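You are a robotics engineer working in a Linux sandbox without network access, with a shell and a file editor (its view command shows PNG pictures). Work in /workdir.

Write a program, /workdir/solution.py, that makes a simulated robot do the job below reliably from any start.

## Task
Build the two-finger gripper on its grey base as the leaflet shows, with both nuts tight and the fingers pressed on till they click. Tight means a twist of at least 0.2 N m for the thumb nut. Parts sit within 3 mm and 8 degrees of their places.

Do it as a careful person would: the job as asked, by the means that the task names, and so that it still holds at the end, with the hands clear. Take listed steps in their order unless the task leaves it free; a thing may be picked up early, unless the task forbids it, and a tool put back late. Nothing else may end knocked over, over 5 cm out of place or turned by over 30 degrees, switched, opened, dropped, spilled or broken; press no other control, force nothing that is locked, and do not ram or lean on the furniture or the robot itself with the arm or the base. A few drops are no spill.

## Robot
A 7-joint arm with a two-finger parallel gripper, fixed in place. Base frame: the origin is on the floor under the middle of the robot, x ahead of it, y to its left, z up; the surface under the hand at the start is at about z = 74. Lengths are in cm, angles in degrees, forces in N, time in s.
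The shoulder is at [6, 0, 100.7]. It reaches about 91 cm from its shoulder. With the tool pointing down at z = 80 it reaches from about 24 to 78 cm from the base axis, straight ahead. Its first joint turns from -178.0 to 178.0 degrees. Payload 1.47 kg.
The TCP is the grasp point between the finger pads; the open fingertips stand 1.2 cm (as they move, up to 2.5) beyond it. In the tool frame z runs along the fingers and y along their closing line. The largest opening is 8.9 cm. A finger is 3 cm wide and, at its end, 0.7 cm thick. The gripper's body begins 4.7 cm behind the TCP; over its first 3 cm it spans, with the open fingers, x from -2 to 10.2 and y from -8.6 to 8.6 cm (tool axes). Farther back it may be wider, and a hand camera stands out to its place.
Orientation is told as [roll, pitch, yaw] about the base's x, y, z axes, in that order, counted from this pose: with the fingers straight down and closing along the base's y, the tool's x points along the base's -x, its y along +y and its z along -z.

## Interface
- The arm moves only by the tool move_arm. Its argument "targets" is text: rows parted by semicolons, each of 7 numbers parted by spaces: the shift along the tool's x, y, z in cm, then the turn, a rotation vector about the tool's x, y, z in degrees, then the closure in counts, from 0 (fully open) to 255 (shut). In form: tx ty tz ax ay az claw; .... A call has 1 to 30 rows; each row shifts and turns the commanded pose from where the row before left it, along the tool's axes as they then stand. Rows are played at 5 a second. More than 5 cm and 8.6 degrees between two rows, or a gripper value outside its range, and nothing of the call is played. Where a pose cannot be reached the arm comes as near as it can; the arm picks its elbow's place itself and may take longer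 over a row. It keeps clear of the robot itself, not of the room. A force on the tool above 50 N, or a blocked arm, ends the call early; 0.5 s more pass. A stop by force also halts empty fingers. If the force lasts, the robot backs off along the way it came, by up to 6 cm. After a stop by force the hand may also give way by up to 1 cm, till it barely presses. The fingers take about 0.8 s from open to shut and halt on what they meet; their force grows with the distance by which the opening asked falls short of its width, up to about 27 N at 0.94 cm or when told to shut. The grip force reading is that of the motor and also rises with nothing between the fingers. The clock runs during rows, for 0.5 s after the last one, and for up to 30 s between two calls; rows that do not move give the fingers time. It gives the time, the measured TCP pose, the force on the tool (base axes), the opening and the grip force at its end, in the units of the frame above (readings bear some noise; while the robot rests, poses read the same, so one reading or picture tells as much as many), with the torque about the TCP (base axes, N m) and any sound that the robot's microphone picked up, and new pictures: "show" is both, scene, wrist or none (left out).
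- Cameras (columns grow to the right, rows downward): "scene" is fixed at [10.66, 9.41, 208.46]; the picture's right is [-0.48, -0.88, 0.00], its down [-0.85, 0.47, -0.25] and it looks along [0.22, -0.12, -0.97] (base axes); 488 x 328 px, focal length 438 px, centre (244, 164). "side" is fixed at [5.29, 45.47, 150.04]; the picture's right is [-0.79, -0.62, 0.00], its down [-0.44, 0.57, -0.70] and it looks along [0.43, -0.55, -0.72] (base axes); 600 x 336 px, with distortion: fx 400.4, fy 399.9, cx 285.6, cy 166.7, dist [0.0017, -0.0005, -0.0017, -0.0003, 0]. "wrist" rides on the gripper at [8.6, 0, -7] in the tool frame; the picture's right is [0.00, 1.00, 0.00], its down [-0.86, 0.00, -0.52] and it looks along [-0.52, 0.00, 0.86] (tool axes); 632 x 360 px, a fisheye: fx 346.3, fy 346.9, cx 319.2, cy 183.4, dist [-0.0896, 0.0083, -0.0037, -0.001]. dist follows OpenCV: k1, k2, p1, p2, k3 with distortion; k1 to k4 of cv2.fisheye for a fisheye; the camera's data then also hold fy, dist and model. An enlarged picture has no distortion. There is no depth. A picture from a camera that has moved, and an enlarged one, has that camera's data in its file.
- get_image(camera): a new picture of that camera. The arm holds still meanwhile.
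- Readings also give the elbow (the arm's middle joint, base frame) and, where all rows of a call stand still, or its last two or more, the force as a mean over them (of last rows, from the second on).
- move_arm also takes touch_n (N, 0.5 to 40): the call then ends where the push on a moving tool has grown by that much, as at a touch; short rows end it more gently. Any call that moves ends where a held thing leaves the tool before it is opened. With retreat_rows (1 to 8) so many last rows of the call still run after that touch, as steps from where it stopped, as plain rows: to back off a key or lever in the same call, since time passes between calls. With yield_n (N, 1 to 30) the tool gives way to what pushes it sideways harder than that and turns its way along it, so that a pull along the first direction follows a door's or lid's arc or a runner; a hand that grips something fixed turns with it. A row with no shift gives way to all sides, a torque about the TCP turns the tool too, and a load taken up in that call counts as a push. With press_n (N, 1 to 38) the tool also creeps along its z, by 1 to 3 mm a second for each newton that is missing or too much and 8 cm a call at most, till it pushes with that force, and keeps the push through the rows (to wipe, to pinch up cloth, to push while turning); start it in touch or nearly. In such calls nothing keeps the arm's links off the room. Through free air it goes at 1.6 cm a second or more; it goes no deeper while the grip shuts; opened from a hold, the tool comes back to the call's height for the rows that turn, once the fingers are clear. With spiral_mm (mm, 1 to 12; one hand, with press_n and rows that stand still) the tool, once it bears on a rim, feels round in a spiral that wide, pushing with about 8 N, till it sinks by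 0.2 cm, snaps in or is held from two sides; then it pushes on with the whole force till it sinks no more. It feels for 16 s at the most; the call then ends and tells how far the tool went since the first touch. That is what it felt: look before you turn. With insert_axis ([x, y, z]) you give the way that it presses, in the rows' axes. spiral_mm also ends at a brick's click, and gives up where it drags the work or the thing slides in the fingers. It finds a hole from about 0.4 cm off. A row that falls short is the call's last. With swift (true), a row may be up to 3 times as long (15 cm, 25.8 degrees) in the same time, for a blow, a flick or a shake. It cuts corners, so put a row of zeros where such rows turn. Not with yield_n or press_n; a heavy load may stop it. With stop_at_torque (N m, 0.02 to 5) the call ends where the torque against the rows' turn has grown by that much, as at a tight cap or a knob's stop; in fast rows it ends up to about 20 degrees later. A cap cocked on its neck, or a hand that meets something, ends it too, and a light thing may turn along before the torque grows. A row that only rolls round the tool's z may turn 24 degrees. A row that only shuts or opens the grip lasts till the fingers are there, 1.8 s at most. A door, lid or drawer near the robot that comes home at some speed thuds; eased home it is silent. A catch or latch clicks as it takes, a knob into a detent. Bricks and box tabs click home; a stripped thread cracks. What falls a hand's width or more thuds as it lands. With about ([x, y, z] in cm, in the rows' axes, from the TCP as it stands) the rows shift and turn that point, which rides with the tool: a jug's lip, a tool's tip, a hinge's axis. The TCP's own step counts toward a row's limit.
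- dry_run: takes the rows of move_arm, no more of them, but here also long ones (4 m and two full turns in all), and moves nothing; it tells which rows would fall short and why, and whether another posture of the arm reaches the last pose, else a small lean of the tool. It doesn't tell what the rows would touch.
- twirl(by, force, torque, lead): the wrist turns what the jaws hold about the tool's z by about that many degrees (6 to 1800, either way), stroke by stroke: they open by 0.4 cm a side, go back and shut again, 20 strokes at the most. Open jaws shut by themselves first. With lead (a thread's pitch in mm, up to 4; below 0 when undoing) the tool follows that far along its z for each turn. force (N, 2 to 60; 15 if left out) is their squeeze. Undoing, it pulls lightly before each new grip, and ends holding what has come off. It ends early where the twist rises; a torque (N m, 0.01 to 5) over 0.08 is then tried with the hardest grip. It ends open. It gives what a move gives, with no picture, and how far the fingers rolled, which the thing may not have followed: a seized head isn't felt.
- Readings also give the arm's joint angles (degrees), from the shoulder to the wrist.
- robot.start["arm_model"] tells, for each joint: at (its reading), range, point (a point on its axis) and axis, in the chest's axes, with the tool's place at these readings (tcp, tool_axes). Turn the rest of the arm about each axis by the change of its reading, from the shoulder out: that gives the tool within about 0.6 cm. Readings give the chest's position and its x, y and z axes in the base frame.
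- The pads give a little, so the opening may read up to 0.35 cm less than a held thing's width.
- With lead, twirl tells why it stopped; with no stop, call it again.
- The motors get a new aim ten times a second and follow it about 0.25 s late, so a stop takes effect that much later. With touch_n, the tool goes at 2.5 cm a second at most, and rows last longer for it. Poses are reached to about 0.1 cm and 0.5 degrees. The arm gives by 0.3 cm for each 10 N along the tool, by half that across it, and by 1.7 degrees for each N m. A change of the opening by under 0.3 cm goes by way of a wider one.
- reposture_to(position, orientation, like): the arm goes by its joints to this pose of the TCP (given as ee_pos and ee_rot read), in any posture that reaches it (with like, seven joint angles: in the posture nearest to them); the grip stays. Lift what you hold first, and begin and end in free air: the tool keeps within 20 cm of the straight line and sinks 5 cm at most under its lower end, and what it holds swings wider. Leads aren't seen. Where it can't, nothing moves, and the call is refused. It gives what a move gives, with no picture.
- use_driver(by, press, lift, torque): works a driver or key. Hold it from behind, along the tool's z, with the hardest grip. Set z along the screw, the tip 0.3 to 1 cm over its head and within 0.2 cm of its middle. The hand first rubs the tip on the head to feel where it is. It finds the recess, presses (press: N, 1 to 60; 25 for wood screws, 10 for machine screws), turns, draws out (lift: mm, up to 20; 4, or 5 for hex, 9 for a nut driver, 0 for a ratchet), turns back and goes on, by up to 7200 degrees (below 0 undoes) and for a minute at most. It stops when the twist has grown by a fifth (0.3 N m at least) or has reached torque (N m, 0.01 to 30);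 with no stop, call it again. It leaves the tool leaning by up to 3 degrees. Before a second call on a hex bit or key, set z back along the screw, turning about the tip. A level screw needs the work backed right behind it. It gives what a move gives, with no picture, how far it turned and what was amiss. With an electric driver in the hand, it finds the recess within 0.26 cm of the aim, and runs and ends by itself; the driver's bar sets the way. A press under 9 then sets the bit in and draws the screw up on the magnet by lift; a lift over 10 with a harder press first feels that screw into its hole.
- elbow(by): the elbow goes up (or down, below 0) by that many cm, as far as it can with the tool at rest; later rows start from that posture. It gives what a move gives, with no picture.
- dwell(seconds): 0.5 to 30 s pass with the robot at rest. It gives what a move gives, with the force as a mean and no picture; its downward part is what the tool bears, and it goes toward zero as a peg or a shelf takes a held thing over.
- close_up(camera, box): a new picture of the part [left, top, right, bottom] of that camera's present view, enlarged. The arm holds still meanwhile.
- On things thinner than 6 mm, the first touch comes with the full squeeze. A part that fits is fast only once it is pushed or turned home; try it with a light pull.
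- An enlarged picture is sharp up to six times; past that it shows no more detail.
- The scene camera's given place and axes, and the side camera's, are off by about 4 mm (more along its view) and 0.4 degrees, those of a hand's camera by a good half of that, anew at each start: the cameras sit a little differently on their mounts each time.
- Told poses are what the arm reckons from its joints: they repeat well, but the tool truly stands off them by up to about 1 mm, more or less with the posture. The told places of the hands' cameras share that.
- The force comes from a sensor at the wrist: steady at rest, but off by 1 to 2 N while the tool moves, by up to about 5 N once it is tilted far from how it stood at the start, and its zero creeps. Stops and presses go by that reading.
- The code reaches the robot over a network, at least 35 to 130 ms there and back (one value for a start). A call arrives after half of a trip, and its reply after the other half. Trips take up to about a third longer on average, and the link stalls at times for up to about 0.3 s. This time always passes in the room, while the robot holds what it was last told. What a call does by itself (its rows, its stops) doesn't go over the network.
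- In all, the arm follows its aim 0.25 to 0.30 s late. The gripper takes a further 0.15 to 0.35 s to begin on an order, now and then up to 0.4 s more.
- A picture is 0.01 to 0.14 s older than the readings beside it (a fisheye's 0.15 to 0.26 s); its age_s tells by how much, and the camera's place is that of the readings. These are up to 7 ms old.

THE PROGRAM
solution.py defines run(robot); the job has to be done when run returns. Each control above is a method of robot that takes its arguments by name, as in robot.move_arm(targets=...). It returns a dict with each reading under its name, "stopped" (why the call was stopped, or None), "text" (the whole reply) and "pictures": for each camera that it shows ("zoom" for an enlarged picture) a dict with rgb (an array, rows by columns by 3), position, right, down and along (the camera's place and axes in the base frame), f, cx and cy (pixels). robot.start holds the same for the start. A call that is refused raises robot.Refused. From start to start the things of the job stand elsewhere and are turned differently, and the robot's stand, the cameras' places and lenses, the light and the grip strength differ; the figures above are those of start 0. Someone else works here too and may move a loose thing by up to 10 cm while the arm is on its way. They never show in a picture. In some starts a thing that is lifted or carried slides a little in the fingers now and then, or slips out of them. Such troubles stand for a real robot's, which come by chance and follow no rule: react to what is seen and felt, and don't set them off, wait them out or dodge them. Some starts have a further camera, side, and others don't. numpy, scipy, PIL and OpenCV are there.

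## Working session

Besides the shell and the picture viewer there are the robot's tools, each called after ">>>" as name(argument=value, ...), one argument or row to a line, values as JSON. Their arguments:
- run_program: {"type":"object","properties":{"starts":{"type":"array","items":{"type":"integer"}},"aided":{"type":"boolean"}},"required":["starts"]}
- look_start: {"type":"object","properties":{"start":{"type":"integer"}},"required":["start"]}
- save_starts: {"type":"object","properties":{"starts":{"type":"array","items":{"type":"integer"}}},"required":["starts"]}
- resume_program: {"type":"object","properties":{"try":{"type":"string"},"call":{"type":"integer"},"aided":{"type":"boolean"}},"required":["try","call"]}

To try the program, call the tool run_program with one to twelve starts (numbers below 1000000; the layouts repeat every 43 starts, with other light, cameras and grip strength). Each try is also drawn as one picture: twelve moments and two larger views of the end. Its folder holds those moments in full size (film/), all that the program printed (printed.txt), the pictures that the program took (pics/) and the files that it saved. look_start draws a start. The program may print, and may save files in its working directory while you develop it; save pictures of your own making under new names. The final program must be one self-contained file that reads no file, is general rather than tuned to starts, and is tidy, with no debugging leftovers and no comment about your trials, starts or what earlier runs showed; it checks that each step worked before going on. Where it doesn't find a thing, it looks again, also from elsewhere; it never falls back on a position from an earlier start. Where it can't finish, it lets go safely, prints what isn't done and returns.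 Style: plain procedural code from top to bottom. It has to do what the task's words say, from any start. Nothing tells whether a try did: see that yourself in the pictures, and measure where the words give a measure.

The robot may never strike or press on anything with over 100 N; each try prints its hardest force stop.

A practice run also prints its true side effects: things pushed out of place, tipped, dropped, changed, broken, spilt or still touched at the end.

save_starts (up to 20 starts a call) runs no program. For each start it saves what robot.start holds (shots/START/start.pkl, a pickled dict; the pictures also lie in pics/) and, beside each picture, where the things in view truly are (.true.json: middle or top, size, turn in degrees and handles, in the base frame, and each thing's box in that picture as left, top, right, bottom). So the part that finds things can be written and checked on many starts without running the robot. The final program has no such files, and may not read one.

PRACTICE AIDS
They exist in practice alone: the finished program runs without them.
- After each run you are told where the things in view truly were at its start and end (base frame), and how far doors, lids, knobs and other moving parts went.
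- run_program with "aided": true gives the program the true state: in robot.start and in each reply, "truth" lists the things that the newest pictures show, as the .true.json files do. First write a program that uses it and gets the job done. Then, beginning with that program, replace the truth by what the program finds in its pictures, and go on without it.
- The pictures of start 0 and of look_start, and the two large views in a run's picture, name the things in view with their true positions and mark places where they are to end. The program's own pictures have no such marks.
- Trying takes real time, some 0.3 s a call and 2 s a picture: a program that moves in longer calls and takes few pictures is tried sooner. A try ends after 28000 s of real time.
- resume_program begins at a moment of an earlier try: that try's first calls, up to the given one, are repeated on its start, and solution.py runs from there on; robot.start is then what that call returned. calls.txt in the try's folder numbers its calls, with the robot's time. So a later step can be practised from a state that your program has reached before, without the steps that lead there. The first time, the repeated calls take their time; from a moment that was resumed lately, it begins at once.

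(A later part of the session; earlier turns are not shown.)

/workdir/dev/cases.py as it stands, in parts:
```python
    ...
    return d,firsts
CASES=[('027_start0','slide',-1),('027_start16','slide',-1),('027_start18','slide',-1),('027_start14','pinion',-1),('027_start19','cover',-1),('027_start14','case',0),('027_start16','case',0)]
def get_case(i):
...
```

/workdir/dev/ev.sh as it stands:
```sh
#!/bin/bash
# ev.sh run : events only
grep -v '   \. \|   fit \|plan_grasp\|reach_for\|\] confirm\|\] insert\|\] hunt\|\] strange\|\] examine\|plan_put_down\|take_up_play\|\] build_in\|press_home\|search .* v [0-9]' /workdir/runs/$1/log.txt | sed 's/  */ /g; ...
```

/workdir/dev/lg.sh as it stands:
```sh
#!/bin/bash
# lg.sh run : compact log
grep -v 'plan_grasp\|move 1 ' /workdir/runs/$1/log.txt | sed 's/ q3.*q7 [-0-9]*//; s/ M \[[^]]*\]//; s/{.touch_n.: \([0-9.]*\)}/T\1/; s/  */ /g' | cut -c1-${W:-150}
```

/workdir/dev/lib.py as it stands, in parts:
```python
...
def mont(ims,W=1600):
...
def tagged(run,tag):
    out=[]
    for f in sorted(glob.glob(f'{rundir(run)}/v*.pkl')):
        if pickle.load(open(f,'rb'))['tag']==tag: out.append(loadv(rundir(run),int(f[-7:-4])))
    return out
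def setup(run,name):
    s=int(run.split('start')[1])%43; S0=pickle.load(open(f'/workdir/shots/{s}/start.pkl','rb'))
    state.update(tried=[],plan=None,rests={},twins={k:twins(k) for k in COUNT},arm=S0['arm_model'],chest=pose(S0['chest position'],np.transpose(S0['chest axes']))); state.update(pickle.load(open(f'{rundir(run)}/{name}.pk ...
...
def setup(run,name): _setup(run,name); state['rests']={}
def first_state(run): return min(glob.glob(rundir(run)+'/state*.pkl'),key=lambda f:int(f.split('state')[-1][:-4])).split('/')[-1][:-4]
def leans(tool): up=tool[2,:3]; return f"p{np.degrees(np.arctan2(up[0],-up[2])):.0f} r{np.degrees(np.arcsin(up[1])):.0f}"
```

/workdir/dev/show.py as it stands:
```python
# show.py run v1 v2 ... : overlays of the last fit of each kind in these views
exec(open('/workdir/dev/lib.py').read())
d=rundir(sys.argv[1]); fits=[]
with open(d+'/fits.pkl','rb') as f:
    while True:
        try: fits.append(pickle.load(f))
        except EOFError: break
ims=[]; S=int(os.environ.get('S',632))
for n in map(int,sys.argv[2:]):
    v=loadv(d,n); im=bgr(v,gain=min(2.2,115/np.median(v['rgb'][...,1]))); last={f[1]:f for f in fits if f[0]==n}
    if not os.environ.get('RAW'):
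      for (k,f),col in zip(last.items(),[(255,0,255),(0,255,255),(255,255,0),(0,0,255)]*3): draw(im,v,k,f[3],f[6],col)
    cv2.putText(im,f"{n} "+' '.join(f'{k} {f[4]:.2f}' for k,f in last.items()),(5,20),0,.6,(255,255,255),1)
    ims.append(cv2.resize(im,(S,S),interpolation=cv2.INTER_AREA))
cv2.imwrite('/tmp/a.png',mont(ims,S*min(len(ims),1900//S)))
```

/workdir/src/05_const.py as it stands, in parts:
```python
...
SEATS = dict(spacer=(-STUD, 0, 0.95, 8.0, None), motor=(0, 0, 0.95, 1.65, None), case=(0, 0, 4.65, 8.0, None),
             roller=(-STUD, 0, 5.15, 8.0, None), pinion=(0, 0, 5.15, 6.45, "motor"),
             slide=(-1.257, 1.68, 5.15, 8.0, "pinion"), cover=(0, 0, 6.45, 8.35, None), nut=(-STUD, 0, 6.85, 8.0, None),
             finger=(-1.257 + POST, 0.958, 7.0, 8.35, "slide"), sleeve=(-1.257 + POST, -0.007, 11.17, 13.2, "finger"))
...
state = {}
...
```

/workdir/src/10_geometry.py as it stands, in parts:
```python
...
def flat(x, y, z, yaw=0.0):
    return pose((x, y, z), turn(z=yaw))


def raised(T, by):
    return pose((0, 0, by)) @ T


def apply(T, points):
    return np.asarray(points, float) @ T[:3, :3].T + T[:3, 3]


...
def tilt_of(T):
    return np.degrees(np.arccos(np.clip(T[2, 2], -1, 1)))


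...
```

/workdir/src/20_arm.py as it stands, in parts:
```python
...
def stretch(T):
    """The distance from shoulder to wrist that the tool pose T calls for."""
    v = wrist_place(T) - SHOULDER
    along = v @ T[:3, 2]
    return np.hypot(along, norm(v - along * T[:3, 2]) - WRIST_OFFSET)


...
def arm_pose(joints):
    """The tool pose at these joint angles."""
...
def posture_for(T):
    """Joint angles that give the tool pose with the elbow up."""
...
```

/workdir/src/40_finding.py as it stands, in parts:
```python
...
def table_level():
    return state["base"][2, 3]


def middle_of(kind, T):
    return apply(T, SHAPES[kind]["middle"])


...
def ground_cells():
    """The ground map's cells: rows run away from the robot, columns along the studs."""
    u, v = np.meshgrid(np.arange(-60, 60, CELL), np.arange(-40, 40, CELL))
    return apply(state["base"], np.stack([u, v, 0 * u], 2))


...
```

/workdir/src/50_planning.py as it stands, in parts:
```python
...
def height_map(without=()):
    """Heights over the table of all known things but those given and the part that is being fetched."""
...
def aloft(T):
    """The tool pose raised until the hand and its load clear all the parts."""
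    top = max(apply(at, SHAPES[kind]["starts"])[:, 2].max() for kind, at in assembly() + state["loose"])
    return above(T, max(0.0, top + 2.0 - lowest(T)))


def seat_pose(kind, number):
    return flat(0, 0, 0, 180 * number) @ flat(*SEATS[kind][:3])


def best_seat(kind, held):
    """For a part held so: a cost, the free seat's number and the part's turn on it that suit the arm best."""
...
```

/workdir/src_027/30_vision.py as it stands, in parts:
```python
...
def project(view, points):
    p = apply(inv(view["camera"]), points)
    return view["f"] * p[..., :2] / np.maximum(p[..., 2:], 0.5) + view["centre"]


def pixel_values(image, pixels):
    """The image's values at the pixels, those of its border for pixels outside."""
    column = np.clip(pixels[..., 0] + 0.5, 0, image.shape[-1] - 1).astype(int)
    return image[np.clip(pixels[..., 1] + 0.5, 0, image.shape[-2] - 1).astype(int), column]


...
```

```bash
cd /workdir/dev; cat > /tmp/t.py <<'E'
exec(open('/workdir/dev/lib.py').read())
for r,n in (('029_start46',66),('029_start55',231),('029_start61',627)):
    setup(r,f'trouble{n}'); print(r,state['joints'], state['tool'][:3,3].round(1),leans(state['tool']))
    kind,held=state['held']
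    if n==627: goal=state['plan']
    else:
        _,number,yaw=best_seat(kind,held); seat=state['base']@seat_pose(kind,number)@flat(0,0,0,yaw)
        goal=raised(seat,table_level()+SEATS[kind][3]+.6-seat[2,3])@inv(held)
    goal=aloft(goal); q=posture_for(goal); print('  ',q.round(1),goal[:3,3].round(1),leans(goal),stretch(goal))
    path=[arm_pose(j) for j in np.linspace(state['joints'],q,11)]
    print('  ',[round(p[2,3],1) for p in path], norm(path[-1][:3,3]-goal[:3,3]))
print(state['arm']['range'])
E
python /tmp/t.py
```

```text
029_start46 [-36.0, -20.5, -2.6, 151.9, -0.9, 48.5, 37.3] [ 31.9 -20.6  88.5] p0 r-0
   [-22.4   4.7  -0.  125.6  -0.   49.7  67.7] [ 48.9 -17.7  88.5] p0 r-0 40.748166733822146
   [np.float64(88.5), np.float64(88.7), np.float64(88.9), np.float64(89.1), np.float64(89.2), np.float64(89.2), np.float64(89.2), np.float64(89.1), np.float64(89.0), np.float64(88.8), np.float64(88.5)] 1.4777485535389296e-11
029_start55 [24.8, 28.0, 2.4, 93.4, -1.1, 58.6, -52.4] [58.9 26.7 88.3] p0 r-0
   [ 55.5  15.8   0.  111.3   0.2  52.8 -79.9] [35.7 43.4 88.3] p0 r-0 46.65813888639096
   [np.float64(88.2), np.float64(88.3), np.float64(88.3), np.float64(88.3), np.float64(88.4), np.float64(88.4), np.float64(88.4), np.float64(88.4), np.float64(88.4), np.float64(88.3), np.float64(88.3)] 1.1264595744538316e-08
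029_start61 [-2.1, -15.2, 2.4, 152.0, 1.3, 20.1, 36.1] [49.2  0.1 91. ] p19 r-14
   [  4.1   3.7   0.  166.1  -0.  -41.6   0. ] [50.8  3.2 88. ] p52 r0 21.08679933775977
   [np.float64(91.0), np.float64(90.3), np.float64(89.6), np.float64(89.1), np.float64(88.7), np.float64(88.3), np.float64(88.0), np.float64(87.9), np.float64(87.8), np.float64(87.8), np.float64(88.0)] 6.890167648206108e-07
[[-175.0, 175.0], [-116.0, 118.0], [-175.0, 175.0], [-3.0, 181.0], [-175.0, 175.0], [-95.0, 178.0], [-175.0, 175.0]]
```

```bash
cd /workdir; dev/ev.sh 029_start61 | grep -v detour | awk '/DROP nut/{f=1} f' | head -90 | cut -c1-150
```

```text
[451] DROP nut way [ 2.1 -8.7 12. ]
[453] TROUBLE dropped nut
[453] TRUTH nut [-4.61 -7.11 1.25] yaw -100.9 tilt 0
[453] TRUTH nut [ 23.27 -22.06 1.25] yaw 68.1 tilt 70
[454] find_again nut
[464] -> [[24.0, -22.0]]
[473] -> hunt 0.72 [ 23.2 -22. 1.2] tilt 70 v123
[473] -> examine 0.66 [ 23.2 -22. 1.2] tilt 70 v123
[473] TRUTH nut [-4.61 -7.11 1.25] yaw -100.9 tilt 0
[473] TRUTH nut [ 23.27 -22.06 1.25] yaw 68.1 tilt 70
[473] take nut
[473] -> -4.66 -7.09 3.50 | 0.0 0.0 105.1 2.55 [0. 0. 1.] True p0 r0 stretch 35.2 danger 18
[476] -> -4.67 -7.15 3.53 | 0.0 0.0 105.1 2.55 [0. 0. 1.] True p0 r0 stretch 35.1 danger 17
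[478] TROUBLE the fingers meet something on the way to the nut
[478] TRUTH nut [-4.61 -7.11 1.25] yaw -100.9 tilt 0
[478] TRUTH nut [ 23.27 -22.06 1.25] yaw 68.1 tilt 70
[479] find_again nut
[489] -> [[-5.0, -8.0], [-38.0, -7.0]]
[498] search nut tilt 0 3 views [0.7, 0.08, 0.07, 0.02] [-4.7 -7.1 1.2]
[498] -> hunt 0.72 [-4.7 -7.1 1.2] tilt 0 v130
[498] -> examine 0.70 [-4.7 -7.1 1.2] tilt 0 v130
[498] TRUTH nut [-4.61 -7.11 1.25] yaw -100.9 tilt 0
[498] TRUTH nut [ 23.27 -22.06 1.25] yaw 68.1 tilt 70
[498] take nut
[498] -> -4.69 -6.88 3.78 | 11.0 11.0 -89.4 2.55 [0. 0. 1.] False p14 r0 stretch 29.7 danger 14
[501] -> -4.70 -6.95 3.72 | 5.5 5.5 -89.8 2.55 [0. 0. 1.] False p7 r0 stretch 32.4 danger 15
[503] TROUBLE the fingers meet something on the way to the nut
[503] TRUTH nut [-4.61 -7.11 1.25] yaw -100.9 tilt 0
[503] TRUTH nut [ 23.27 -22.06 1.25] yaw 68.1 tilt 70
[504] find_again nut
[514] -> [[-5.0, -7.0], [-38.0, -8.0]]
[523] search nut tilt 0 3 views [0.68, 0.08, 0.08, 0.02] [-4.7 -7.1 1.2]
[523] -> hunt 0.72 [-4.7 -7.1 1.2] tilt 1 v137
[523] -> examine 0.68 [-4.7 -7.1 1.2] tilt 0 v137
[523] TRUTH nut [-4.61 -7.11 1.25] yaw -100.9 tilt 0
[523] TRUTH nut [ 23.27 -22.06 1.25] yaw 68.1 tilt 70
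[523] take nut
[523] -> -5.41 -7.54 3.90 | 49.2 13.2 -142.8 2.55 [0. 0. 1.] False p38 r0 stretch 29.1 danger 14
[526] -> -5.45 -7.50 3.92 | 49.2 13.2 -142.8 2.55 [0. 0. 1.] False p38 r0 stretch 29.1 danger 14
[530] put_down
[530] -> -15.30 -3.27 3.95 | 36.8 25.3 -106.4 p38 r0 part tilt 0 -> 0 danger 0
[536] take nut
[536] -> -15.00 -2.50 3.53 | 0.0 0.0 -21.1 2.55 [0. 0. 1.] True p0 r0 stretch 40.3 danger 0
[539] -> -15.14 -2.45 3.57 | 0.0 0.0 -29.9 2.55 [0. 0. 1.] True p0 r0 stretch 40.3 danger 0
[543] line_up 1 0
[553] TRUTH nut [ 5.7 -0.12 8.65] yaw 57.1 tilt 0 [81.4, 83.8]
[553] TRUTH nut [ 23.27 -22.16 1.25] yaw 68.1 tilt 70
[553] tighten 1
[617] TRUTH nut [ 5.7 -0.13 8.05] yaw 154.0 tilt 0 [80.8, 83.2]
[617] TRUTH nut [ 23.25 -22.18 1.25] yaw 68.0 tilt 70
[617] take nut
[617] -> 23.91 -22.52 2.88 | 15.8 -4.1 150.5 2.55 [0. 0. 1.8] False p-12 r0 stretch 36.2 danger 0
[620] -> 23.94 -22.55 2.88 | 15.8 -4.1 150.5 2.55 [0. 0. 1.8] False p-12 r0 stretch 36.2 danger 0
[624] put_down
[624] -> 21.74 -15.88 2.78 | 58.2 26.6 -120.0 p52 r0 part tilt 6 -> 0 danger 0
[627] REFUSED reposture_to it found no way there; nothing moved
[627] TROUBLE the arm doesn't get there
[627] TRUTH nut [ 5.7 -0.13 8.05] yaw 154.0 tilt 0 [80.8, 83.2]
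[627] TRUTH nut [ 22.9 -18.86 15.35] yaw 116.0 tilt 43 [87.2, 91.4]
[628] put_down
[628] -> 22.88 -16.09 2.78 | 31.9 44.8 -65.7 p52 r0 part tilt 6 -> 0 danger 0
[634] take nut
[634] -> 22.50 -15.00 3.53 | -0.0 -0.0 -100.8 2.55 [0. 0. 1.] True p0 r0 stretch 38.5 danger 0
[638] -> 22.49 -15.11 3.53 | -0.0 -0.0 -105.0 2.55 [0. 0. 1.] True p0 r0 stretch 38.4 danger 0
[642] line_up 0 0
[650] TRUTH nut [ 5.72 -0.09 8.05] yaw 154.0 tilt 0 [80.8, 83.2]
[650] TRUTH nut [-5.52 -0.03 8.65] yaw -128.0 tilt 0 [81.4, 83.8]
[650] tighten 0
[714] TRUTH nut [ 5.72 -0.12 8.05] yaw 154.0 tilt 0 [80.8, 83.2]
[714] TRUTH nut [-5.52 -0.05 8.05] yaw -134.0 tilt 0 [80.8, 83.2]
[714] take finger
[714] -> -8.14 -17.47 4.41 | 0.0 0.0 -42.5 1.61 [ 0. -1. 1.8] True p0 r0 stretch 24.9 danger 2
[717] -> -8.17 -17.50 4.40 | 0.0 0.0 -42.8 1.61 [ 0. -1. 1.8] True p0 r0 stretch 24.8 danger 2
[721] line_up 0 0
[737] TRUTH finger [-1.7 0.91 10.15] yaw -0.2 tilt 0 [81.0, 87.2]
[737] TRUTH finger [ -0.05 -12.95 3.15] yaw -63.2 tilt 0
[737] take finger
[737] -> -0.94 -13.35 4.39 | 0.0 0.0 -64.7 1.61 [ 0. -1. 1.8] True p0 r0 stretch 29.6 danger 2
[740] -> -0.95 -13.35 4.41 | 0.0 0.0 -63.9 1.61 [ 0. -1. 1.8] True p0 r0 stretch 29.6 danger 2
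[744] line_up 1 0
[760] TRUTH finger [-1.74 1. 10.15] yaw -0.3 tilt 0 [81.0, 87.2]
[760] TRUTH finger [ 1.99 -0.93 10.15] yaw -178.3 tilt 0 [81.0, 87.2]
[760] take sleeve
[760] -> -12.01 -12.16 3.41 | 0.0 0.0 -84.5 1.5 [0. 0. 0.8] True p0 r0 stretch 30.2 danger 4
[763] -> -12.00 -12.13 3.41 | 0.0 0.0 -85.3 1.5 [0. 0. 0.8] True p0 r0 stretch 30.3 danger 4
[767] line_up 0 180
[780] TRUTH sleeve [-1.87 -6.83 0.85] yaw -131.1 tilt 90
[780] TRUTH sleeve [-1.65 0.03 12.45] yaw -1.1 tilt 0 [85.2, 87.6]
[780] take sleeve
[780] -> -0.03 -8.32 3.79 | 31.0 29.0 -90.1 1.5 [0. 0. 0.8] False p38 r0 stretch 22.6 danger 3
```

```bash
cd /workdir; W=190 dev/lg.sh 029_start61 | awk -F'[][ ]' '$2>=473 && $2<=479 || $2>=499 && $2<=504' | grep -v TRUTH; dev/ev.sh 029_start61 | grep -n 'TRUTH sleeve\|sleeve' | head -20; cd dev; python - <<'E'
exec(open('/workdir/dev/lib.py').read())
setup('029_start61',first_state('029_start61'))
for k,T in state['loose']: print(k,apply(inv(state['base']),middle_of(k,T)).round(1),round(tilt_of(T)))
E
```

```text
[473 t828] hunt nut 3.074150827398089
[473 t828] -> hunt 0.72 [ 23.2 -22. 1.2] tilt 70 v123
[473 t828] -> examine 0.66 [ 23.2 -22. 1.2] tilt 70 v123
[473 t828] take nut
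[473 t828] -> -4.66 -7.09 3.50 | 0.0 0.0 105.1 2.55 [0. 0. 1.] True p0 r0 stretch 35.2 danger 18
[474 t845] . repo -4.65 -7.04 13.00 F [-0.2, -0.3, 0.5] w 8.88 g 0.1 
[475 t847] . move 2 -4.64 -7.04 13.00 F [-0.37, -0.22, 0.45] w 3.89 g 0.0 
[476 t847] search nut v 124 [0.71, 0.01] [-0.05 -0.03 0.03]
[476 t847] -> -4.67 -7.15 3.53 | 0.0 0.0 105.1 2.55 [0. 0. 1.] True p0 r0 stretch 35.1 danger 17
[476 t847] reach_for nut
[477 t851] . move 10 T6 -4.65 -7.19 5.91 F [-0.32, -0.38, 0.68] w 3.89 g 0.1 
[478 t854] . move 11 T5 -4.65 -7.16 3.97 F [-1.2, -0.4, 1.9] w 3.89 g 0.0 stopped in row 10: touch
[478 t854] TROUBLE the fingers meet something on the way to the nut
[479 t856] . move 7 -4.67 -7.20 12.99 F [-0.59, -0.27, 0.87] w 3.89 g 0.1 
[479 t856] find_again nut
[499 t894] . repo -4.70 -6.87 13.28 F [-0.7, -0.2, 0.6] w 8.88 g 0.0 
[500 t896] . move 2 -4.69 -6.87 13.28 F [-0.63, -0.12, 0.66] w 3.84 g 0.0 
[501 t896] search nut v 131 [0.66, 0.04] [0.02 0.03 0.06]
[501 t896] search nut v 131 [0.66, 0.05, 0.04] [0.02 0.03 0.06]
[501 t896] search nut v 131 [0.14, 0.13, 0.13, 0.12] [-0.01 -0.06 0.23]
[501 t896] search nut v 131 [0.22, 0.09] [-0.22 -0.12 0.34]
[501 t896] -> -4.70 -6.95 3.72 | 5.5 5.5 -89.8 2.55 [0. 0. 1.] False p7 r0 stretch 32.4 danger 15
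[501 t896] reach_for nut
[502 t901] . move 10 T6 -4.73 -6.98 6.09 F [-0.5, -0.11, 0.57] w 3.84 g 0.1 
[503 t903] . move 11 T5 -4.70 -6.92 4.06 F [-0.8, -0.1, 1.6] w 3.8 g 0.0 stopped in row 10: touch
[503 t903] TROUBLE the fingers meet something on the way to the nut
[504 t905] . move 7 -4.68 -6.97 13.19 F [-0.67, -0.3, 0.8] w 3.84 g 0.1 
[504 t905] find_again nut
14:[51] search sleeve tilt 0 8 views [0.71, 0.71, 0.63, 0.51] [-11.9 -12.3 1.3]
260:[760] take sleeve
264:[780] TRUTH sleeve [-1.87 -6.83 0.85] yaw -131.1 tilt 90
265:[780] TRUTH sleeve [-1.65 0.03 12.45] yaw -1.1 tilt 0 [85.2, 87.6]
266:[780] take sleeve
271:[794] take sleeve
282:[810] take sleeve
289:[821] DROP sleeve way [ 6.1 -5.8 16.9]
290:[823] TROUBLE dropped sleeve
291:[823] TRUTH sleeve [ 6.87 -22.82 1.25] yaw 48.9 tilt 90
292:[823] TRUTH sleeve [-1.65 0.03 12.45] yaw -1.1 tilt 0 [85.2, 87.6]
293:[824] find_again sleeve
295:[843] search sleeve tilt 0 3 views [0.52, 0.52, 0.15, 0.12] [ 6.8 -22.8 1.1]
296:[843] search sleeve tilt 90 3 views [0.74, 0.74, 0.56, 0.56] [ 6.8 -22.8 1.1]
298:[843] TRUTH sleeve [ 6.87 -22.82 1.25] yaw 48.9 tilt 90
299:[843] TRUTH sleeve [-1.65 0.03 12.45] yaw -1.1 tilt 0 [85.2, 87.6]
300:[843] take sleeve
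311:[860] take sleeve
319:[880] TRUTH sleeve [ 1.89 -0. 12.45] yaw -0.2 tilt 0 [85.2, 87.6]
320:[880] TRUTH sleeve [-1.71 0.08 12.45] yaw -1.2 tilt 0 [85.2, 87.6]
cover [17.3 -1.5  1.4] 0
nut [-4.6 -7.1  1.2] 0
spacer [-34.4 -12.2   1.8] 0
nut [ -3.2 -19.4   1.1] 0
finger [ -8.8 -18.1   3.1] 0
slide [13.3  9.7  1.7] 0
roller [-20.  -13.    0.5] 0
roller [ 12.1 -19.3   0.6] 0
case [-27.1   2.7   0.8] 0
finger [  0.  -12.9   3.1] 0
sleeve [-11.9 -12.3   1.3] 0
spacer [2.4 8.1 1.8] 0
motor [  8.5 -11.4   2.8] 0
slide [22.9 10.2  1.6] 0
sleeve [ 0.1 -7.4  1.3] 0
pinion [-15.6   8.9   1.1] 0
```

```bash
cd /workdir; for x in "46 160" "55 324" "61 88" "61 318" "43 688"; do set -- $x; echo == $x; dev/ev.sh 029_start$1 | grep -v detour | grep -B3 -A2 "^\[$2\] TROUBLE" | cut -c1-120; done
```

```text
== 46 160
[154] take case
[154] -> -28.88 5.06 2.50 | -0.0 -0.0 -92.5 5.66 [0. 0. 0.4] True p0 r0 stretch 43.3 danger 0
[157] -> -28.88 5.08 2.51 | -0.0 -0.0 -92.5 5.66 [0. 0. 0.4] True p0 r0 stretch 43.3 danger 0
[160] TROUBLE the case is no longer where it was
[160] TRUTH motor [-0.07 0.18 3.79] yaw 0.2 tilt 0
[161] find_again case
== 55 324
[318] take nut
[318] -> -26.42 -8.08 3.58 | 0.0 0.0 -45.0 2.55 [0. 0. 1.] True p0 r0 stretch 46.0 danger 0
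[321] -> -26.49 -8.09 3.55 | 0.0 0.0 -45.0 2.55 [0. 0. 1.] True p0 r0 stretch 46.1 danger 0
[324] TROUBLE the nut is no longer where it was
[324] TRUTH nut [-35.25 -12.11 1.29] yaw 67.0 tilt 0
[324] TRUTH nut [-5.62 -0.02 8.89] yaw -47.0 tilt 0 [81.6, 84.0]
== 61 88
[85] TRUTH spacer [-5.52 0.02 2.85] yaw 97.1 tilt 0
[85] take motor
[85] -> 8.50 -11.42 4.04 | -0.0 -0.0 -141.1 4.22 [0. 0. 1.6] True p0 r0 stretch 34.0 danger 0
[88] TROUBLE the motor is no longer where it was
[88] TRUTH spacer [5.79 0.03 2.85] yaw -93.9 tilt 0
[88] TRUTH spacer [-5.52 0.02 2.85] yaw 97.1 tilt 0
== 61 318
[314] TRUTH slide [-3.01 0.61 6.35] yaw 3.0 tilt 90
[314] take slide
[314] -> -16.11 25.84 19.90 | 34.1 35.2 -78.0 1.11 [0. 0.2 0.6] False p45 r2 stretch 53.5 danger 10
[318] TROUBLE the slide is no longer where it was
[318] TRUTH slide [ 1.45 -1.58 6.85] yaw -178.0 tilt 0
[318] TRUTH slide [-3.01 0.61 6.35] yaw 3.0 tilt 90
== 43 688
[682] take sleeve
[682] -> -14.09 -14.29 3.38 | 0.0 0.0 -12.4 2.3 [0. 0. 0.8] True p0 r0 stretch 22.1 danger 36
[685] -> -14.15 -14.26 3.39 | 0.0 0.0 -11.9 2.3 [0. 0. 0.8] True p0 r0 stretch 22.1 danger 36
[688] TROUBLE the sleeve is no longer where it was
[688] TRUTH sleeve [-1.83 -0.03 12.47] yaw -179.0 tilt 0 [85.2, 87.6]
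[688] TRUTH sleeve [-13.83 -5.43 1.27] yaw -25.0 tilt 0
```

```bash
cd /workdir; dev/ev.sh 029_start61 | grep -v 'detour\|TRUTH' | awk -F'[][]' '$2>=262 && $2<=420' | cut -c1-120;  echo; dev/ev.sh 029_start57 | grep -v 'detour\|TRUTH' | awk -F'[][]' '$2>=160 && $2<=620' | cut -c1-120
```

```text
[266] take slide
[266] -> 22.53 11.25 4.45 | 0.0 0.0 -60.6 0.81 [-1.1 0.2 1.9] True p0 r0 stretch 60.6 danger 0
[269] -> 22.47 11.28 4.45 | 0.0 0.0 -60.9 0.81 [-1.1 0.2 1.9] True p0 r0 stretch 60.6 danger 0
[273] line_up 1 0
[282] take slide
[282] -> 13.53 8.53 4.51 | 0.0 0.0 -66.6 0.81 [-1.1 0.2 1.9] True p0 r0 stretch 54.5 danger 0
[285] -> 13.53 8.55 4.48 | 0.0 0.0 -66.4 0.81 [-1.1 0.2 1.9] True p0 r0 stretch 54.5 danger 0
[291] DROP slide aloft [-2.9 2.3 12. ]
[293] TROUBLE dropped slide
[294] find_again slide
[304] -> [[-16.0, 22.0], [-18.0, -18.0]]
[314] -> hunt 0.80 [-14.9 25.7 15.8] tilt 88 v82
[314] -> examine 0.74 [-14.9 25.7 15.8] tilt 88 v82
[314] take slide
[314] -> -16.11 25.84 19.90 | 34.1 35.2 -78.0 1.11 [0. 0.2 0.6] False p45 r2 stretch 53.5 danger 10
[318] TROUBLE the slide is no longer where it was
[319] find_again slide
[329] -> []
[353] -> []
[353] inspect_seat slide 0
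[362] -> None
[371] -> hunt 0.72 [-3.1 0.7 6.3] tilt 90 v100
[371] -> examine 0.66 [-3.1 0.7 6.3] tilt 90 v100
[371] take slide
[371] -> -3.40 1.64 8.40 | 49.8 42.4 -74.7 7.35 [0. 0.2 0.6] False p60 r7 stretch 29.2 danger 49
[375] -> -3.40 2.39 8.10 | 4.8 -4.6 -87.0 7.35 [0. 0.2 0.6] False p0 r6 stretch 44.8 danger 38
[379] -> -3.44 1.71 8.48 | 49.6 42.5 -74.3 7.35 [0. 0.2 0.6] False p60 r7 stretch 29.2 danger 44
[385] put_down
[385] -> -17.90 4.61 2.95 | -20.3 -24.5 -77.5 p-29 r0 part tilt 0 -> 0 danger 0
[393] take slide
[393] -> -18.67 2.51 4.42 | 0.0 0.0 10.7 0.81 [-1.1 0.2 1.9] True p0 r0 stretch 45.9 danger 0
[396] -> -19.13 2.88 4.49 | 0.0 0.0 10.5 0.81 [-1.1 0.2 1.9] True p0 r0 stretch 46.3 danger 0
[400] line_up 0 0
[409] take cover
[409] -> 17.28 -1.50 3.12 | 0.0 0.0 169.4 5.71 [ 0. 0. -0.2] True p0 r0 stretch 46.7 danger 3
[412] -> 17.32 -1.49 3.11 | 0.0 0.0 169.5 5.71 [ 0. 0. -0.2] True p0 r0 stretch 46.7 danger 3
[420] DROP cover hover [ 0. -0. 9.1]

[162] line_up 1 0
[163] TROUBLE the roller has slipped out of the fingers
[164] find_again roller
[174] -> [[20.0, -8.0]]
[183] search roller tilt 0 3 views [0.78, 0.78, 0.78, 0.78] [20. -7.4 0.6]
[183] -> examine 0.78 [20. -7.4 0.6] tilt 0 v52
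[183] take roller
[183] -> 19.96 -7.39 2.73 | -0.0 -0.0 -105.2 1.86 [0. 0. 0.2] True p0 r0 stretch 45.1 danger 0
[186] -> 19.98 -7.35 2.83 | -0.0 -0.0 -105.2 1.86 [0. 0. 0.2] True p0 r0 stretch 45.1 danger 0
[190] line_up 1 0
[199] take roller
[199] -> 2.17 -9.44 2.70 | -0.0 0.2 61.7 1.86 [0. 0. 0.2] True p0 r0 stretch 38.1 danger 50
[202] -> 2.17 -9.47 2.78 | 0.0 0.0 59.6 1.86 [0. 0. 0.2] True p0 r0 stretch 38.0 danger 50
[208] DROP roller way [-2.6 -3.7 11.1]
[210] TROUBLE dropped roller
[211] find_again roller
[221] -> [[-7.0, 19.0], [-1.0, 19.0], [-11.0, 19.0]]
[230] -> hunt 0.44 [-7.1 19.7 2. ] tilt 74 v64
[230] -> examine 0.38 [-7.1 19.7 2. ] tilt 74 v64
[240] -> hunt 0.49 [-1.7 23. 8.4] tilt 90 v67
[240] -> examine 0.43 [-1.7 23. 8.4] tilt 90 v67
[250] search roller tilt 90 3 views [0.32, 0.23, 0.15, 0.15] [-12.5 18.8 0.9]
[250] -> hunt 0.47 [-9.5 18.9 3.6] tilt 88 v70
[250] -> examine 0.41 [-9.5 18.9 3.6] tilt 88 v70
[250] inspect_seat roller 0
[259] -> None
[268] search roller tilt 90 3 views [0.33, 0.29, 0.24, 0.18] [0.9 8.6 0.8]
[268] -> hunt 0.37 [-1.3 -2.2 6.6] tilt 78 v76
[268] -> examine 0.31 [-1.3 -2.2 6.6] tilt 78 v76
[292] -> [[-11.0, 18.0], [-49.0, -10.0], [28.0, 23.0]]
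[301] search roller tilt 90 3 views [0.3, 0.23, 0.17, 0.13] [-12.5 18.8 1. ]
[301] -> hunt 0.47 [-9.5 18.9 3.5] tilt 88 v87
[301] -> examine 0.41 [-9.5 18.9 3.5] tilt 88 v87
[315] -> hunt 0.32 [-48.6 -11.2 2. ] tilt 81 v90
[315] -> examine 0.29 [-49.1 -10.7 0.9] tilt 90 v90
[326] -> hunt 0.29 [24.9 24.4 4.8] tilt 65 v93
[326] -> examine 0.23 [24.9 24.4 4.8] tilt 65 v93
[326] inspect_seat roller 0
[335] -> None
[344] search roller tilt 90 3 views [0.34, 0.27, 0.19, 0.19] [0.9 8.6 0.8]
[344] -> hunt 0.33 [-5. -1.9 5.8] tilt 75 v99
[344] -> examine 0.27 [-5. -1.9 5.8] tilt 75 v99
[368] -> [[-15.0, 28.0], [-12.0, 18.0], [-49.0, -11.0]]
[374] -> hunt 0.48 [-12.9 26.4 12.8] tilt 78 v109
[374] -> examine 0.42 [-12.9 26.4 12.8] tilt 78 v109
[384] -> hunt 0.48 [-9.6 19. 3.5] tilt 88 v112
[384] -> examine 0.42 [-9.6 19. 3.5] tilt 88 v112
[400] search roller tilt 90 3 views [0.35, 0.31, 0.26, 0.16] [-49.1 -11.3 0.9]
[400] -> hunt 0.42 [-49. -10.9 2. ] tilt 88 v115
[400] -> examine 0.36 [-49. -10.9 2. ] tilt 88 v115
[400] inspect_seat roller 0
[409] -> None
[418] search roller tilt 90 3 views [0.32, 0.28, 0.18, 0.14] [0.9 8.6 0.8]
[418] -> hunt 0.37 [-2.7 -2.1 6.6] tilt 76 v121
[418] -> examine 0.31 [-2.7 -2.1 6.6] tilt 76 v121
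[418] search roller tilt 0 8 views [0.35, 0.34, 0.33, 0.33] [4. 9.8 0.5]
[418] take roller
[418] -> -1.46 21.15 10.44 | 43.1 48.8 -74.6 1.19 [0. 0. 0.6] False p60 r0 stretch 51.9 danger 48
[421] TROUBLE the roller is no longer where it was
[422] find_again roller
[433] -> [[-19.0, 35.0], [-15.0, 26.0], [-18.0, 30.0]]
[433] -> examine 0.00
[445] -> hunt 0.30 [-13.3 23.7 11. ] tilt 78 v128
[445] -> examine 0.24 [-13.3 23.7 11. ] tilt 78 v128
[453] -> hunt 0.44 [-15.1 30. 0.8] tilt 73 v130
[453] -> examine 0.38 [-15.1 30. 0.8] tilt 73 v130
[477] -> [[-49.0, -10.0], [-12.0, 19.0], [28.0, 23.0]]
[490] -> hunt 0.33 [-48.8 -10.9 1.9] tilt 67 v141
[490] -> examine 0.28 [-49. -10.7 1. ] tilt 90 v141
[500] -> hunt 0.45 [-9.6 19. 3.5] tilt 88 v144
[500] -> examine 0.39 [-9.6 19. 3.5] tilt 88 v144
[511] -> hunt 0.45 [24.7 23.1 1.7] tilt 89 v147
[511] -> examine 0.39 [24.7 23.1 1.7] tilt 89 v147
[511] inspect_seat roller 0
[520] -> None
[529] search roller tilt 90 3 views [0.34, 0.29, 0.21, 0.19] [0.9 8.6 0.9]
[529] -> hunt 0.40 [-5.1 -1.9 5.8] tilt 75 v153
[529] -> examine 0.34 [-5.1 -1.9 5.8] tilt 75 v153
[553] -> [[-15.0, 29.0], [-12.0, 19.0], [-49.0, -11.0]]
[560] -> hunt 0.56 [-13.1 27. 12.8] tilt 84 v163
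[560] -> examine 0.50 [-13.1 27. 12.8] tilt 84 v163
[570] search roller tilt 90 3 views [0.4, 0.24, 0.22, 0.19] [-12.3 19. 0.9]
[570] -> hunt 0.38 [-9.5 19. 2.8] tilt 87 v166
[570] -> examine 0.40 [-12.3 19. 0.9] tilt 90 v166
[586] search roller tilt 90 3 views [0.36, 0.33, 0.32, 0.26] [-49.1 -11.3 0.8]
[586] -> hunt 0.49 [-49.1 -10.9 1.9] tilt 88 v169
[586] -> examine 0.43 [-49.1 -10.9 1.9] tilt 88 v169
[586] inspect_seat roller 0
[595] -> None
[604] search roller tilt 90 3 views [0.31, 0.24, 0.19, 0.19] [0.8 8.6 0.8]
[604] -> hunt 0.29 [-5.5 1.5 6.7] tilt 75 v175
[604] -> examine 0.23 [-5.5 1.5 6.7] tilt 75 v175
[604] search roller tilt 0 8 views [0.37, 0.36, 0.36, 0.34] [1.9 9.3 0.4]
[604] take roller
[604] -> -13.41 25.05 14.38 | 40.5 29.6 -85.5 1.19 [0. 0. 0.6] False p45 r6 stretch 58.2 danger 489
[607] -> -13.22 25.31 14.81 | 50.4 42.5 -79.3 1.19 [0. 0. 0.6] False p60 r5 stretch 56.1 danger 495
[613] TROUBLE the fingers don't close properly on the roller
[614] find_again roller
[618] -> [[-14.0, 22.0], [-14.0, 28.0]]
```

```bash
cd /workdir/dev; cat > /tmp/t.py <<'E'
exec(open('/workdir/dev/lib.py').read())
ims=[]
for r in ['029_start61','029_start57','029_start52','029_start46','029_start55','029_start43','027_start0','027_start12','027_start19']:
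    setup(r,first_state(r)); g=height_map(); im=cv2.applyColorMap(np.uint8(np.clip(g*10+40*(g>0),0,255)),cv2.COLORMAP_JET); im[state['table']&(g==0)]=(60,130,60)
    im=cv2.resize(im[::-1],None,fx=1.25,fy=1.25,interpolation=0); cv2.putText(im,r,(5,20),0,.6,(255,255,255),1); ims.append(im)
cv2.imwrite('/tmp/b.png',mont(ims,1800))
E
python /tmp/t.py; S=474 python show.py 029_start61 80 81 82
```

```text
(no output)
```

View /tmp/b.png

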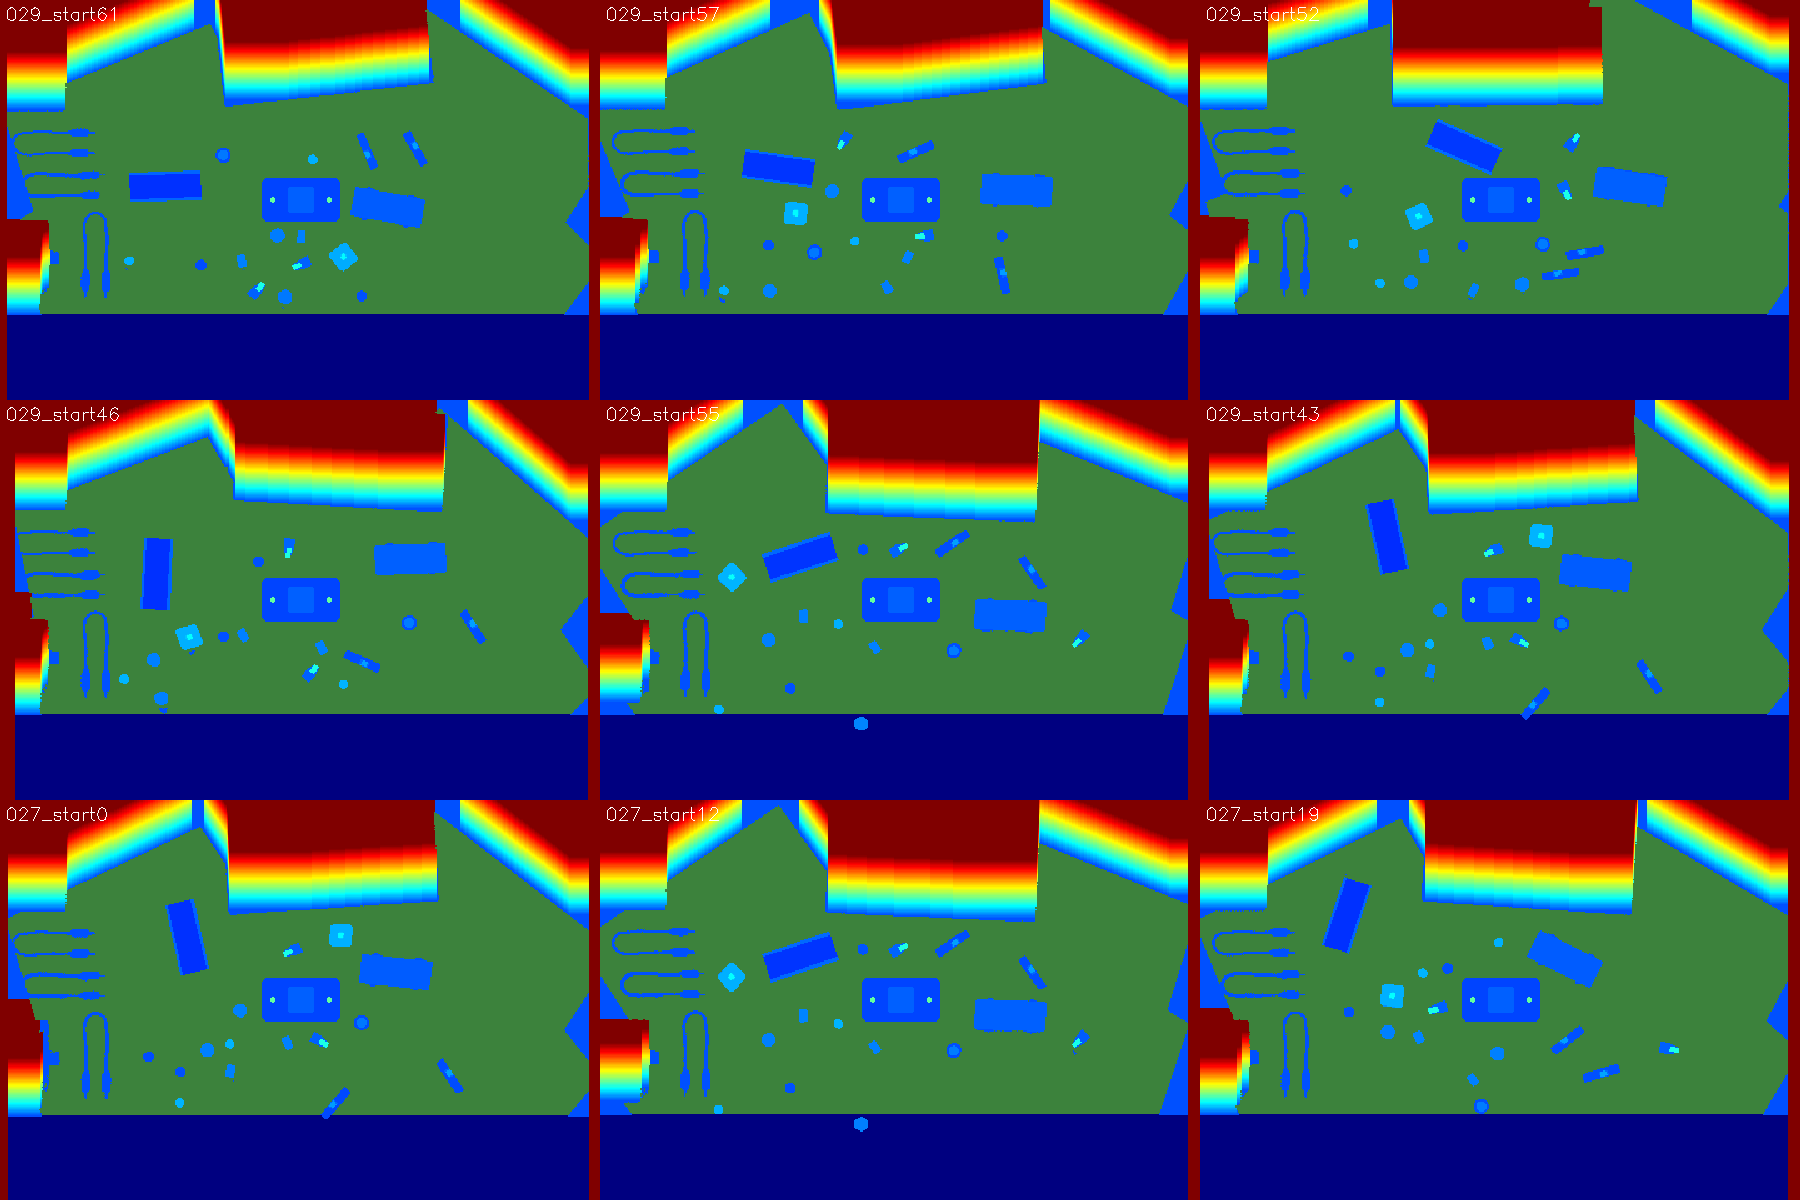

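View /tmp/a.png

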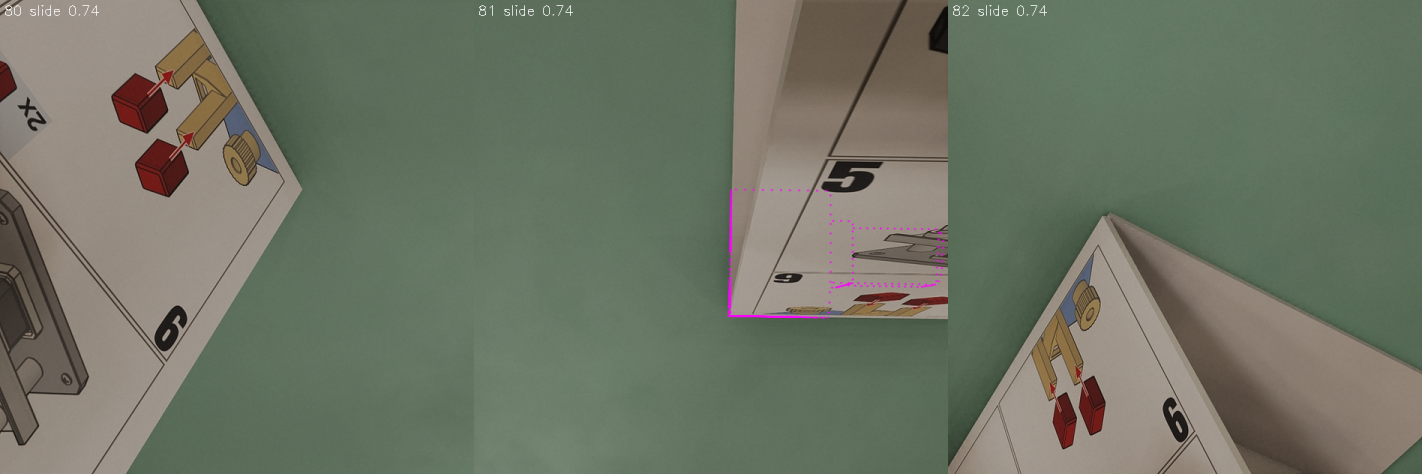

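```bash
cd /workdir/dev; cat > /tmp/t.py <<'E'
exec(open('/workdir/dev/lib.py').read())
r='029_start55'; setup(r,first_state(r))
for k,T in state['loose']: 
    if k in('nut','spacer'): print(k,apply(inv(state['base']),middle_of(k,T)).round(1))
vs=tagged(r,'survey'); cells=ground_cells(); ims=[]
for v in vs[:8]:
    px=project(v,cells); ims.append(cv2.resize(np.where(pixel_values(v['clear'],px)[...,None],pixel_values(v['rgb'][...,0],px)[...,None]*0+np.stack([pixel_values(v['rgb'][...,c],px) for c in (2,1,0)],2),0).astype(np.uint8)[::-1].copy(),None,fx=1,fy=1))
cv2.imwrite('/tmp/b.png',mont(ims,1920))
E
python /tmp/t.py
```

```text
nut [-26.4  -8.1   1.3]
spacer [-36.4 -22.    1.8]
spacer [-12.5  -4.9   1.8]
nut [ -8.  -24.8   1.3]
```

View /tmp/b.png

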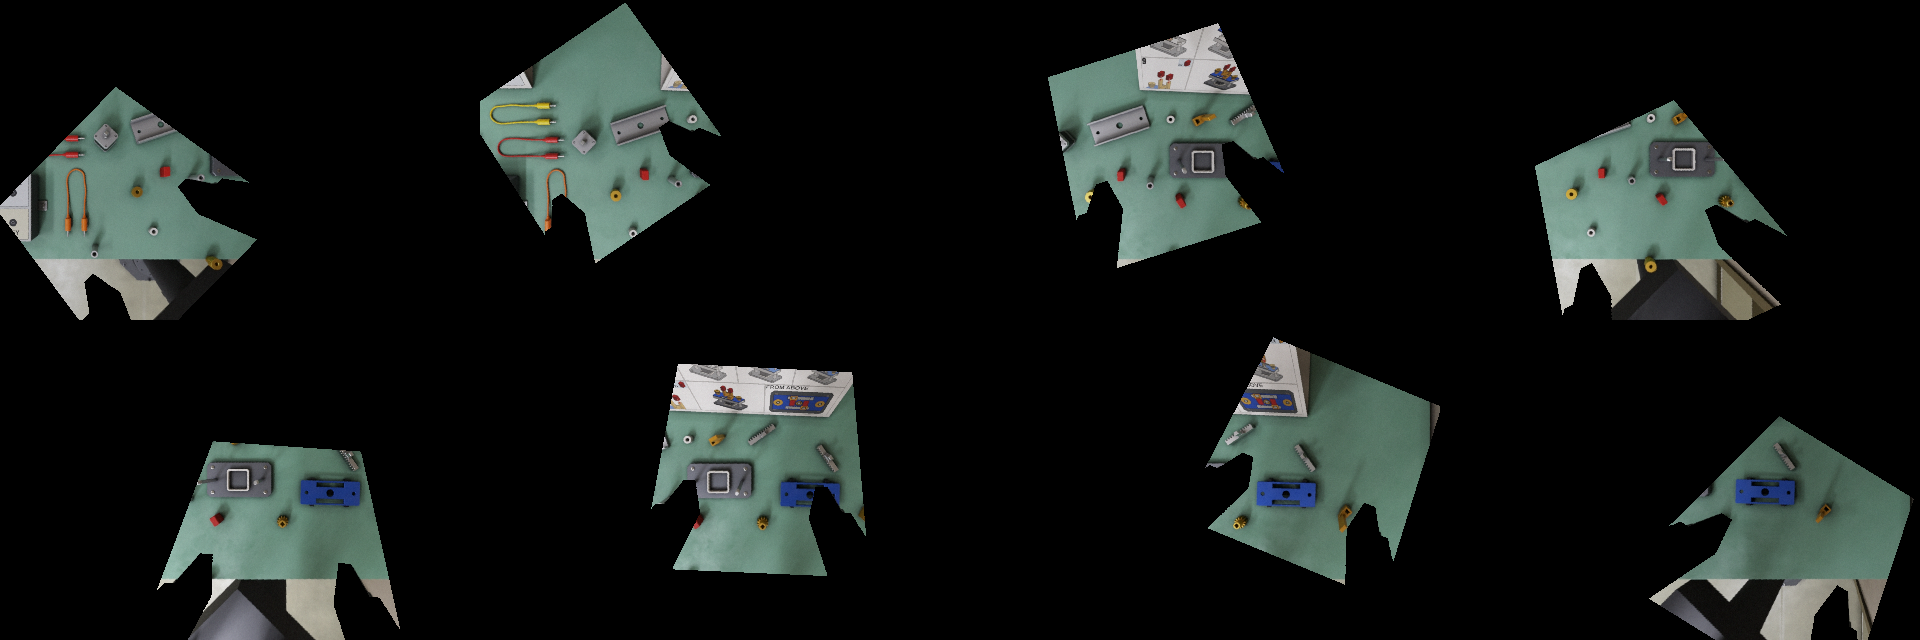

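```bash
cd /workdir; for d in runs/020_* runs/025_* runs/027_* runs/029_*; do grep -v 'fit \|TRUTH\|detour' $d/log.txt | grep -B3 'TROUBLE.*slip' | grep '   \. \|TROUBLE' | sed 's/ F \[[^]]*\]//; s/ M \[[^]]*\]//; s/ q3.*q7 [-0-9]*//; s/  */ /g' | cut -c1-140 | sed "s/^/$(basename $d | sed s/_start/:/) /"; done
```

```text
020:1 [180 t341] . move 8 26.99 -16.92 14.77 w 0.0 g 20.1 stopped in row 8: the held thing left the tool
020:1 [180 t341] TROUBLE the slide has slipped out of the fingers
020:1 [224 t420] . move 8 7.20 -10.43 13.96 w 0.0 g 21.7 stopped in row 8: the held thing left the tool
020:1 [224 t420] TROUBLE the nut has slipped out of the fingers
020:5 [105 t186] . move 7 -18.11 8.55 12.43 w 0.0 g 23.2 stopped in row 7: the held thing left the tool
020:5 [105 t186] TROUBLE the case has slipped out of the fingers
020:8 [102 t180] . move 7 21.67 -6.41 13.89 w 0.0 g 22.5 stopped in row 7: the held thing left the tool
020:8 [102 t180] TROUBLE the motor has slipped out of the fingers
020:8 [191 t345] . move 7 5.51 -15.81 14.49 w 0.79 g 27.8 
020:8 [192 t348] . repo 2.91 -3.72 14.65 w 0.0 g 20.9 heard: thud / stopped: the held thing left the tool
020:8 [192 t348] TROUBLE the slide has slipped out of the fingers
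025:11 [141 t245] . move 8 -36.48 -4.79 12.84 w 1.83 g 28.1 
025:11 [142 t248] . repo 2.42 0.66 12.77 w 0.0 g 20.8 heard: thud / stopped: the held thing left the tool
025:11 [142 t248] TROUBLE the roller has slipped out of the fingers
025:15 [186 t320] . move 7 23.94 1.44 14.51 w 0.0 g 21.9 stopped in row 7: the held thing left the tool
025:15 [186 t320] TROUBLE the slide has slipped out of the fingers
025:15 [546 t1074] . move 10 -5.56 -11.29 18.94 w 1.48 g 26.8 
025:15 [547 t1076] . repo 2.08 -13.76 18.95 w 1.48 g 26.9 
025:15 [548 t1078] . move 16 {'touch_n': 5} 2.04 -13.76 15.26 w 0.0 g 22.0 heard: thud / stopped in row 5: the held thing left the tool
025:15 [548 t1078] TROUBLE the sleeve has slipped out of the fingers
025:15 [618 t1218] . move 10 -16.15 -9.18 19.00 w 1.48 g 27.0 
025:15 [619 t1219] . repo -16.07 -3.85 19.08 w 1.48 g 27.4 
025:15 [620 t1221] . move 17 {'touch_n': 5} -16.04 -3.85 16.25 w 0.0 g 20.3 heard: thud / stopped in row 4: the held thing left the tool
025:15 [620 t1221] TROUBLE the sleeve has slipped out of the fingers
025:17 [122 t214] . move 8 -28.10 4.04 12.61 w 5.67 g 26.9 
025:17 [123 t216] . repo -0.52 0.65 12.47 w 1.0 g 1.9 stopped: the held thing left the tool
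025:17 [123 t216] TROUBLE the case has slipped out of the fingers
027:12 [149 t245] . move 8 -15.59 -0.80 13.10 w 0.0 g 21.3 stopped in row 8: the held thing left the tool
027:12 [149 t245] TROUBLE the roller has slipped out of the fingers
027:18 [81 t123] . move 8 3.30 13.42 13.08 w 1.58 g 28.6 
027:18 [82 t125] . repo 35.42 -5.57 13.01 w 0.0 g 20.1 heard: thud
027:18 [82 t125] TROUBLE the spacer has slipped out of the fingers
027:18 [172 t288] . move 7 42.35 -10.06 13.07 w 0.0 g 21.9 heard: thud
027:18 [172 t288] TROUBLE the spacer has slipped out of the fingers
027:19 [228 t423] . move 7 -24.00 8.92 14.41 w 0.8 g 28.5 
027:19 [229 t426] . repo -2.37 1.94 14.49 w 0.0 g 20.2 heard: thud / stopped: the held thing left the tool
027:19 [229 t426] TROUBLE the slide has slipped out of the fingers
029:57 [163 t294] . move 8 20.17 -7.24 12.81 w 0.0 g 22.8 stopped in row 8: the held thing left the tool
029:57 [163 t294] TROUBLE the roller has slipped out of the fingers
```

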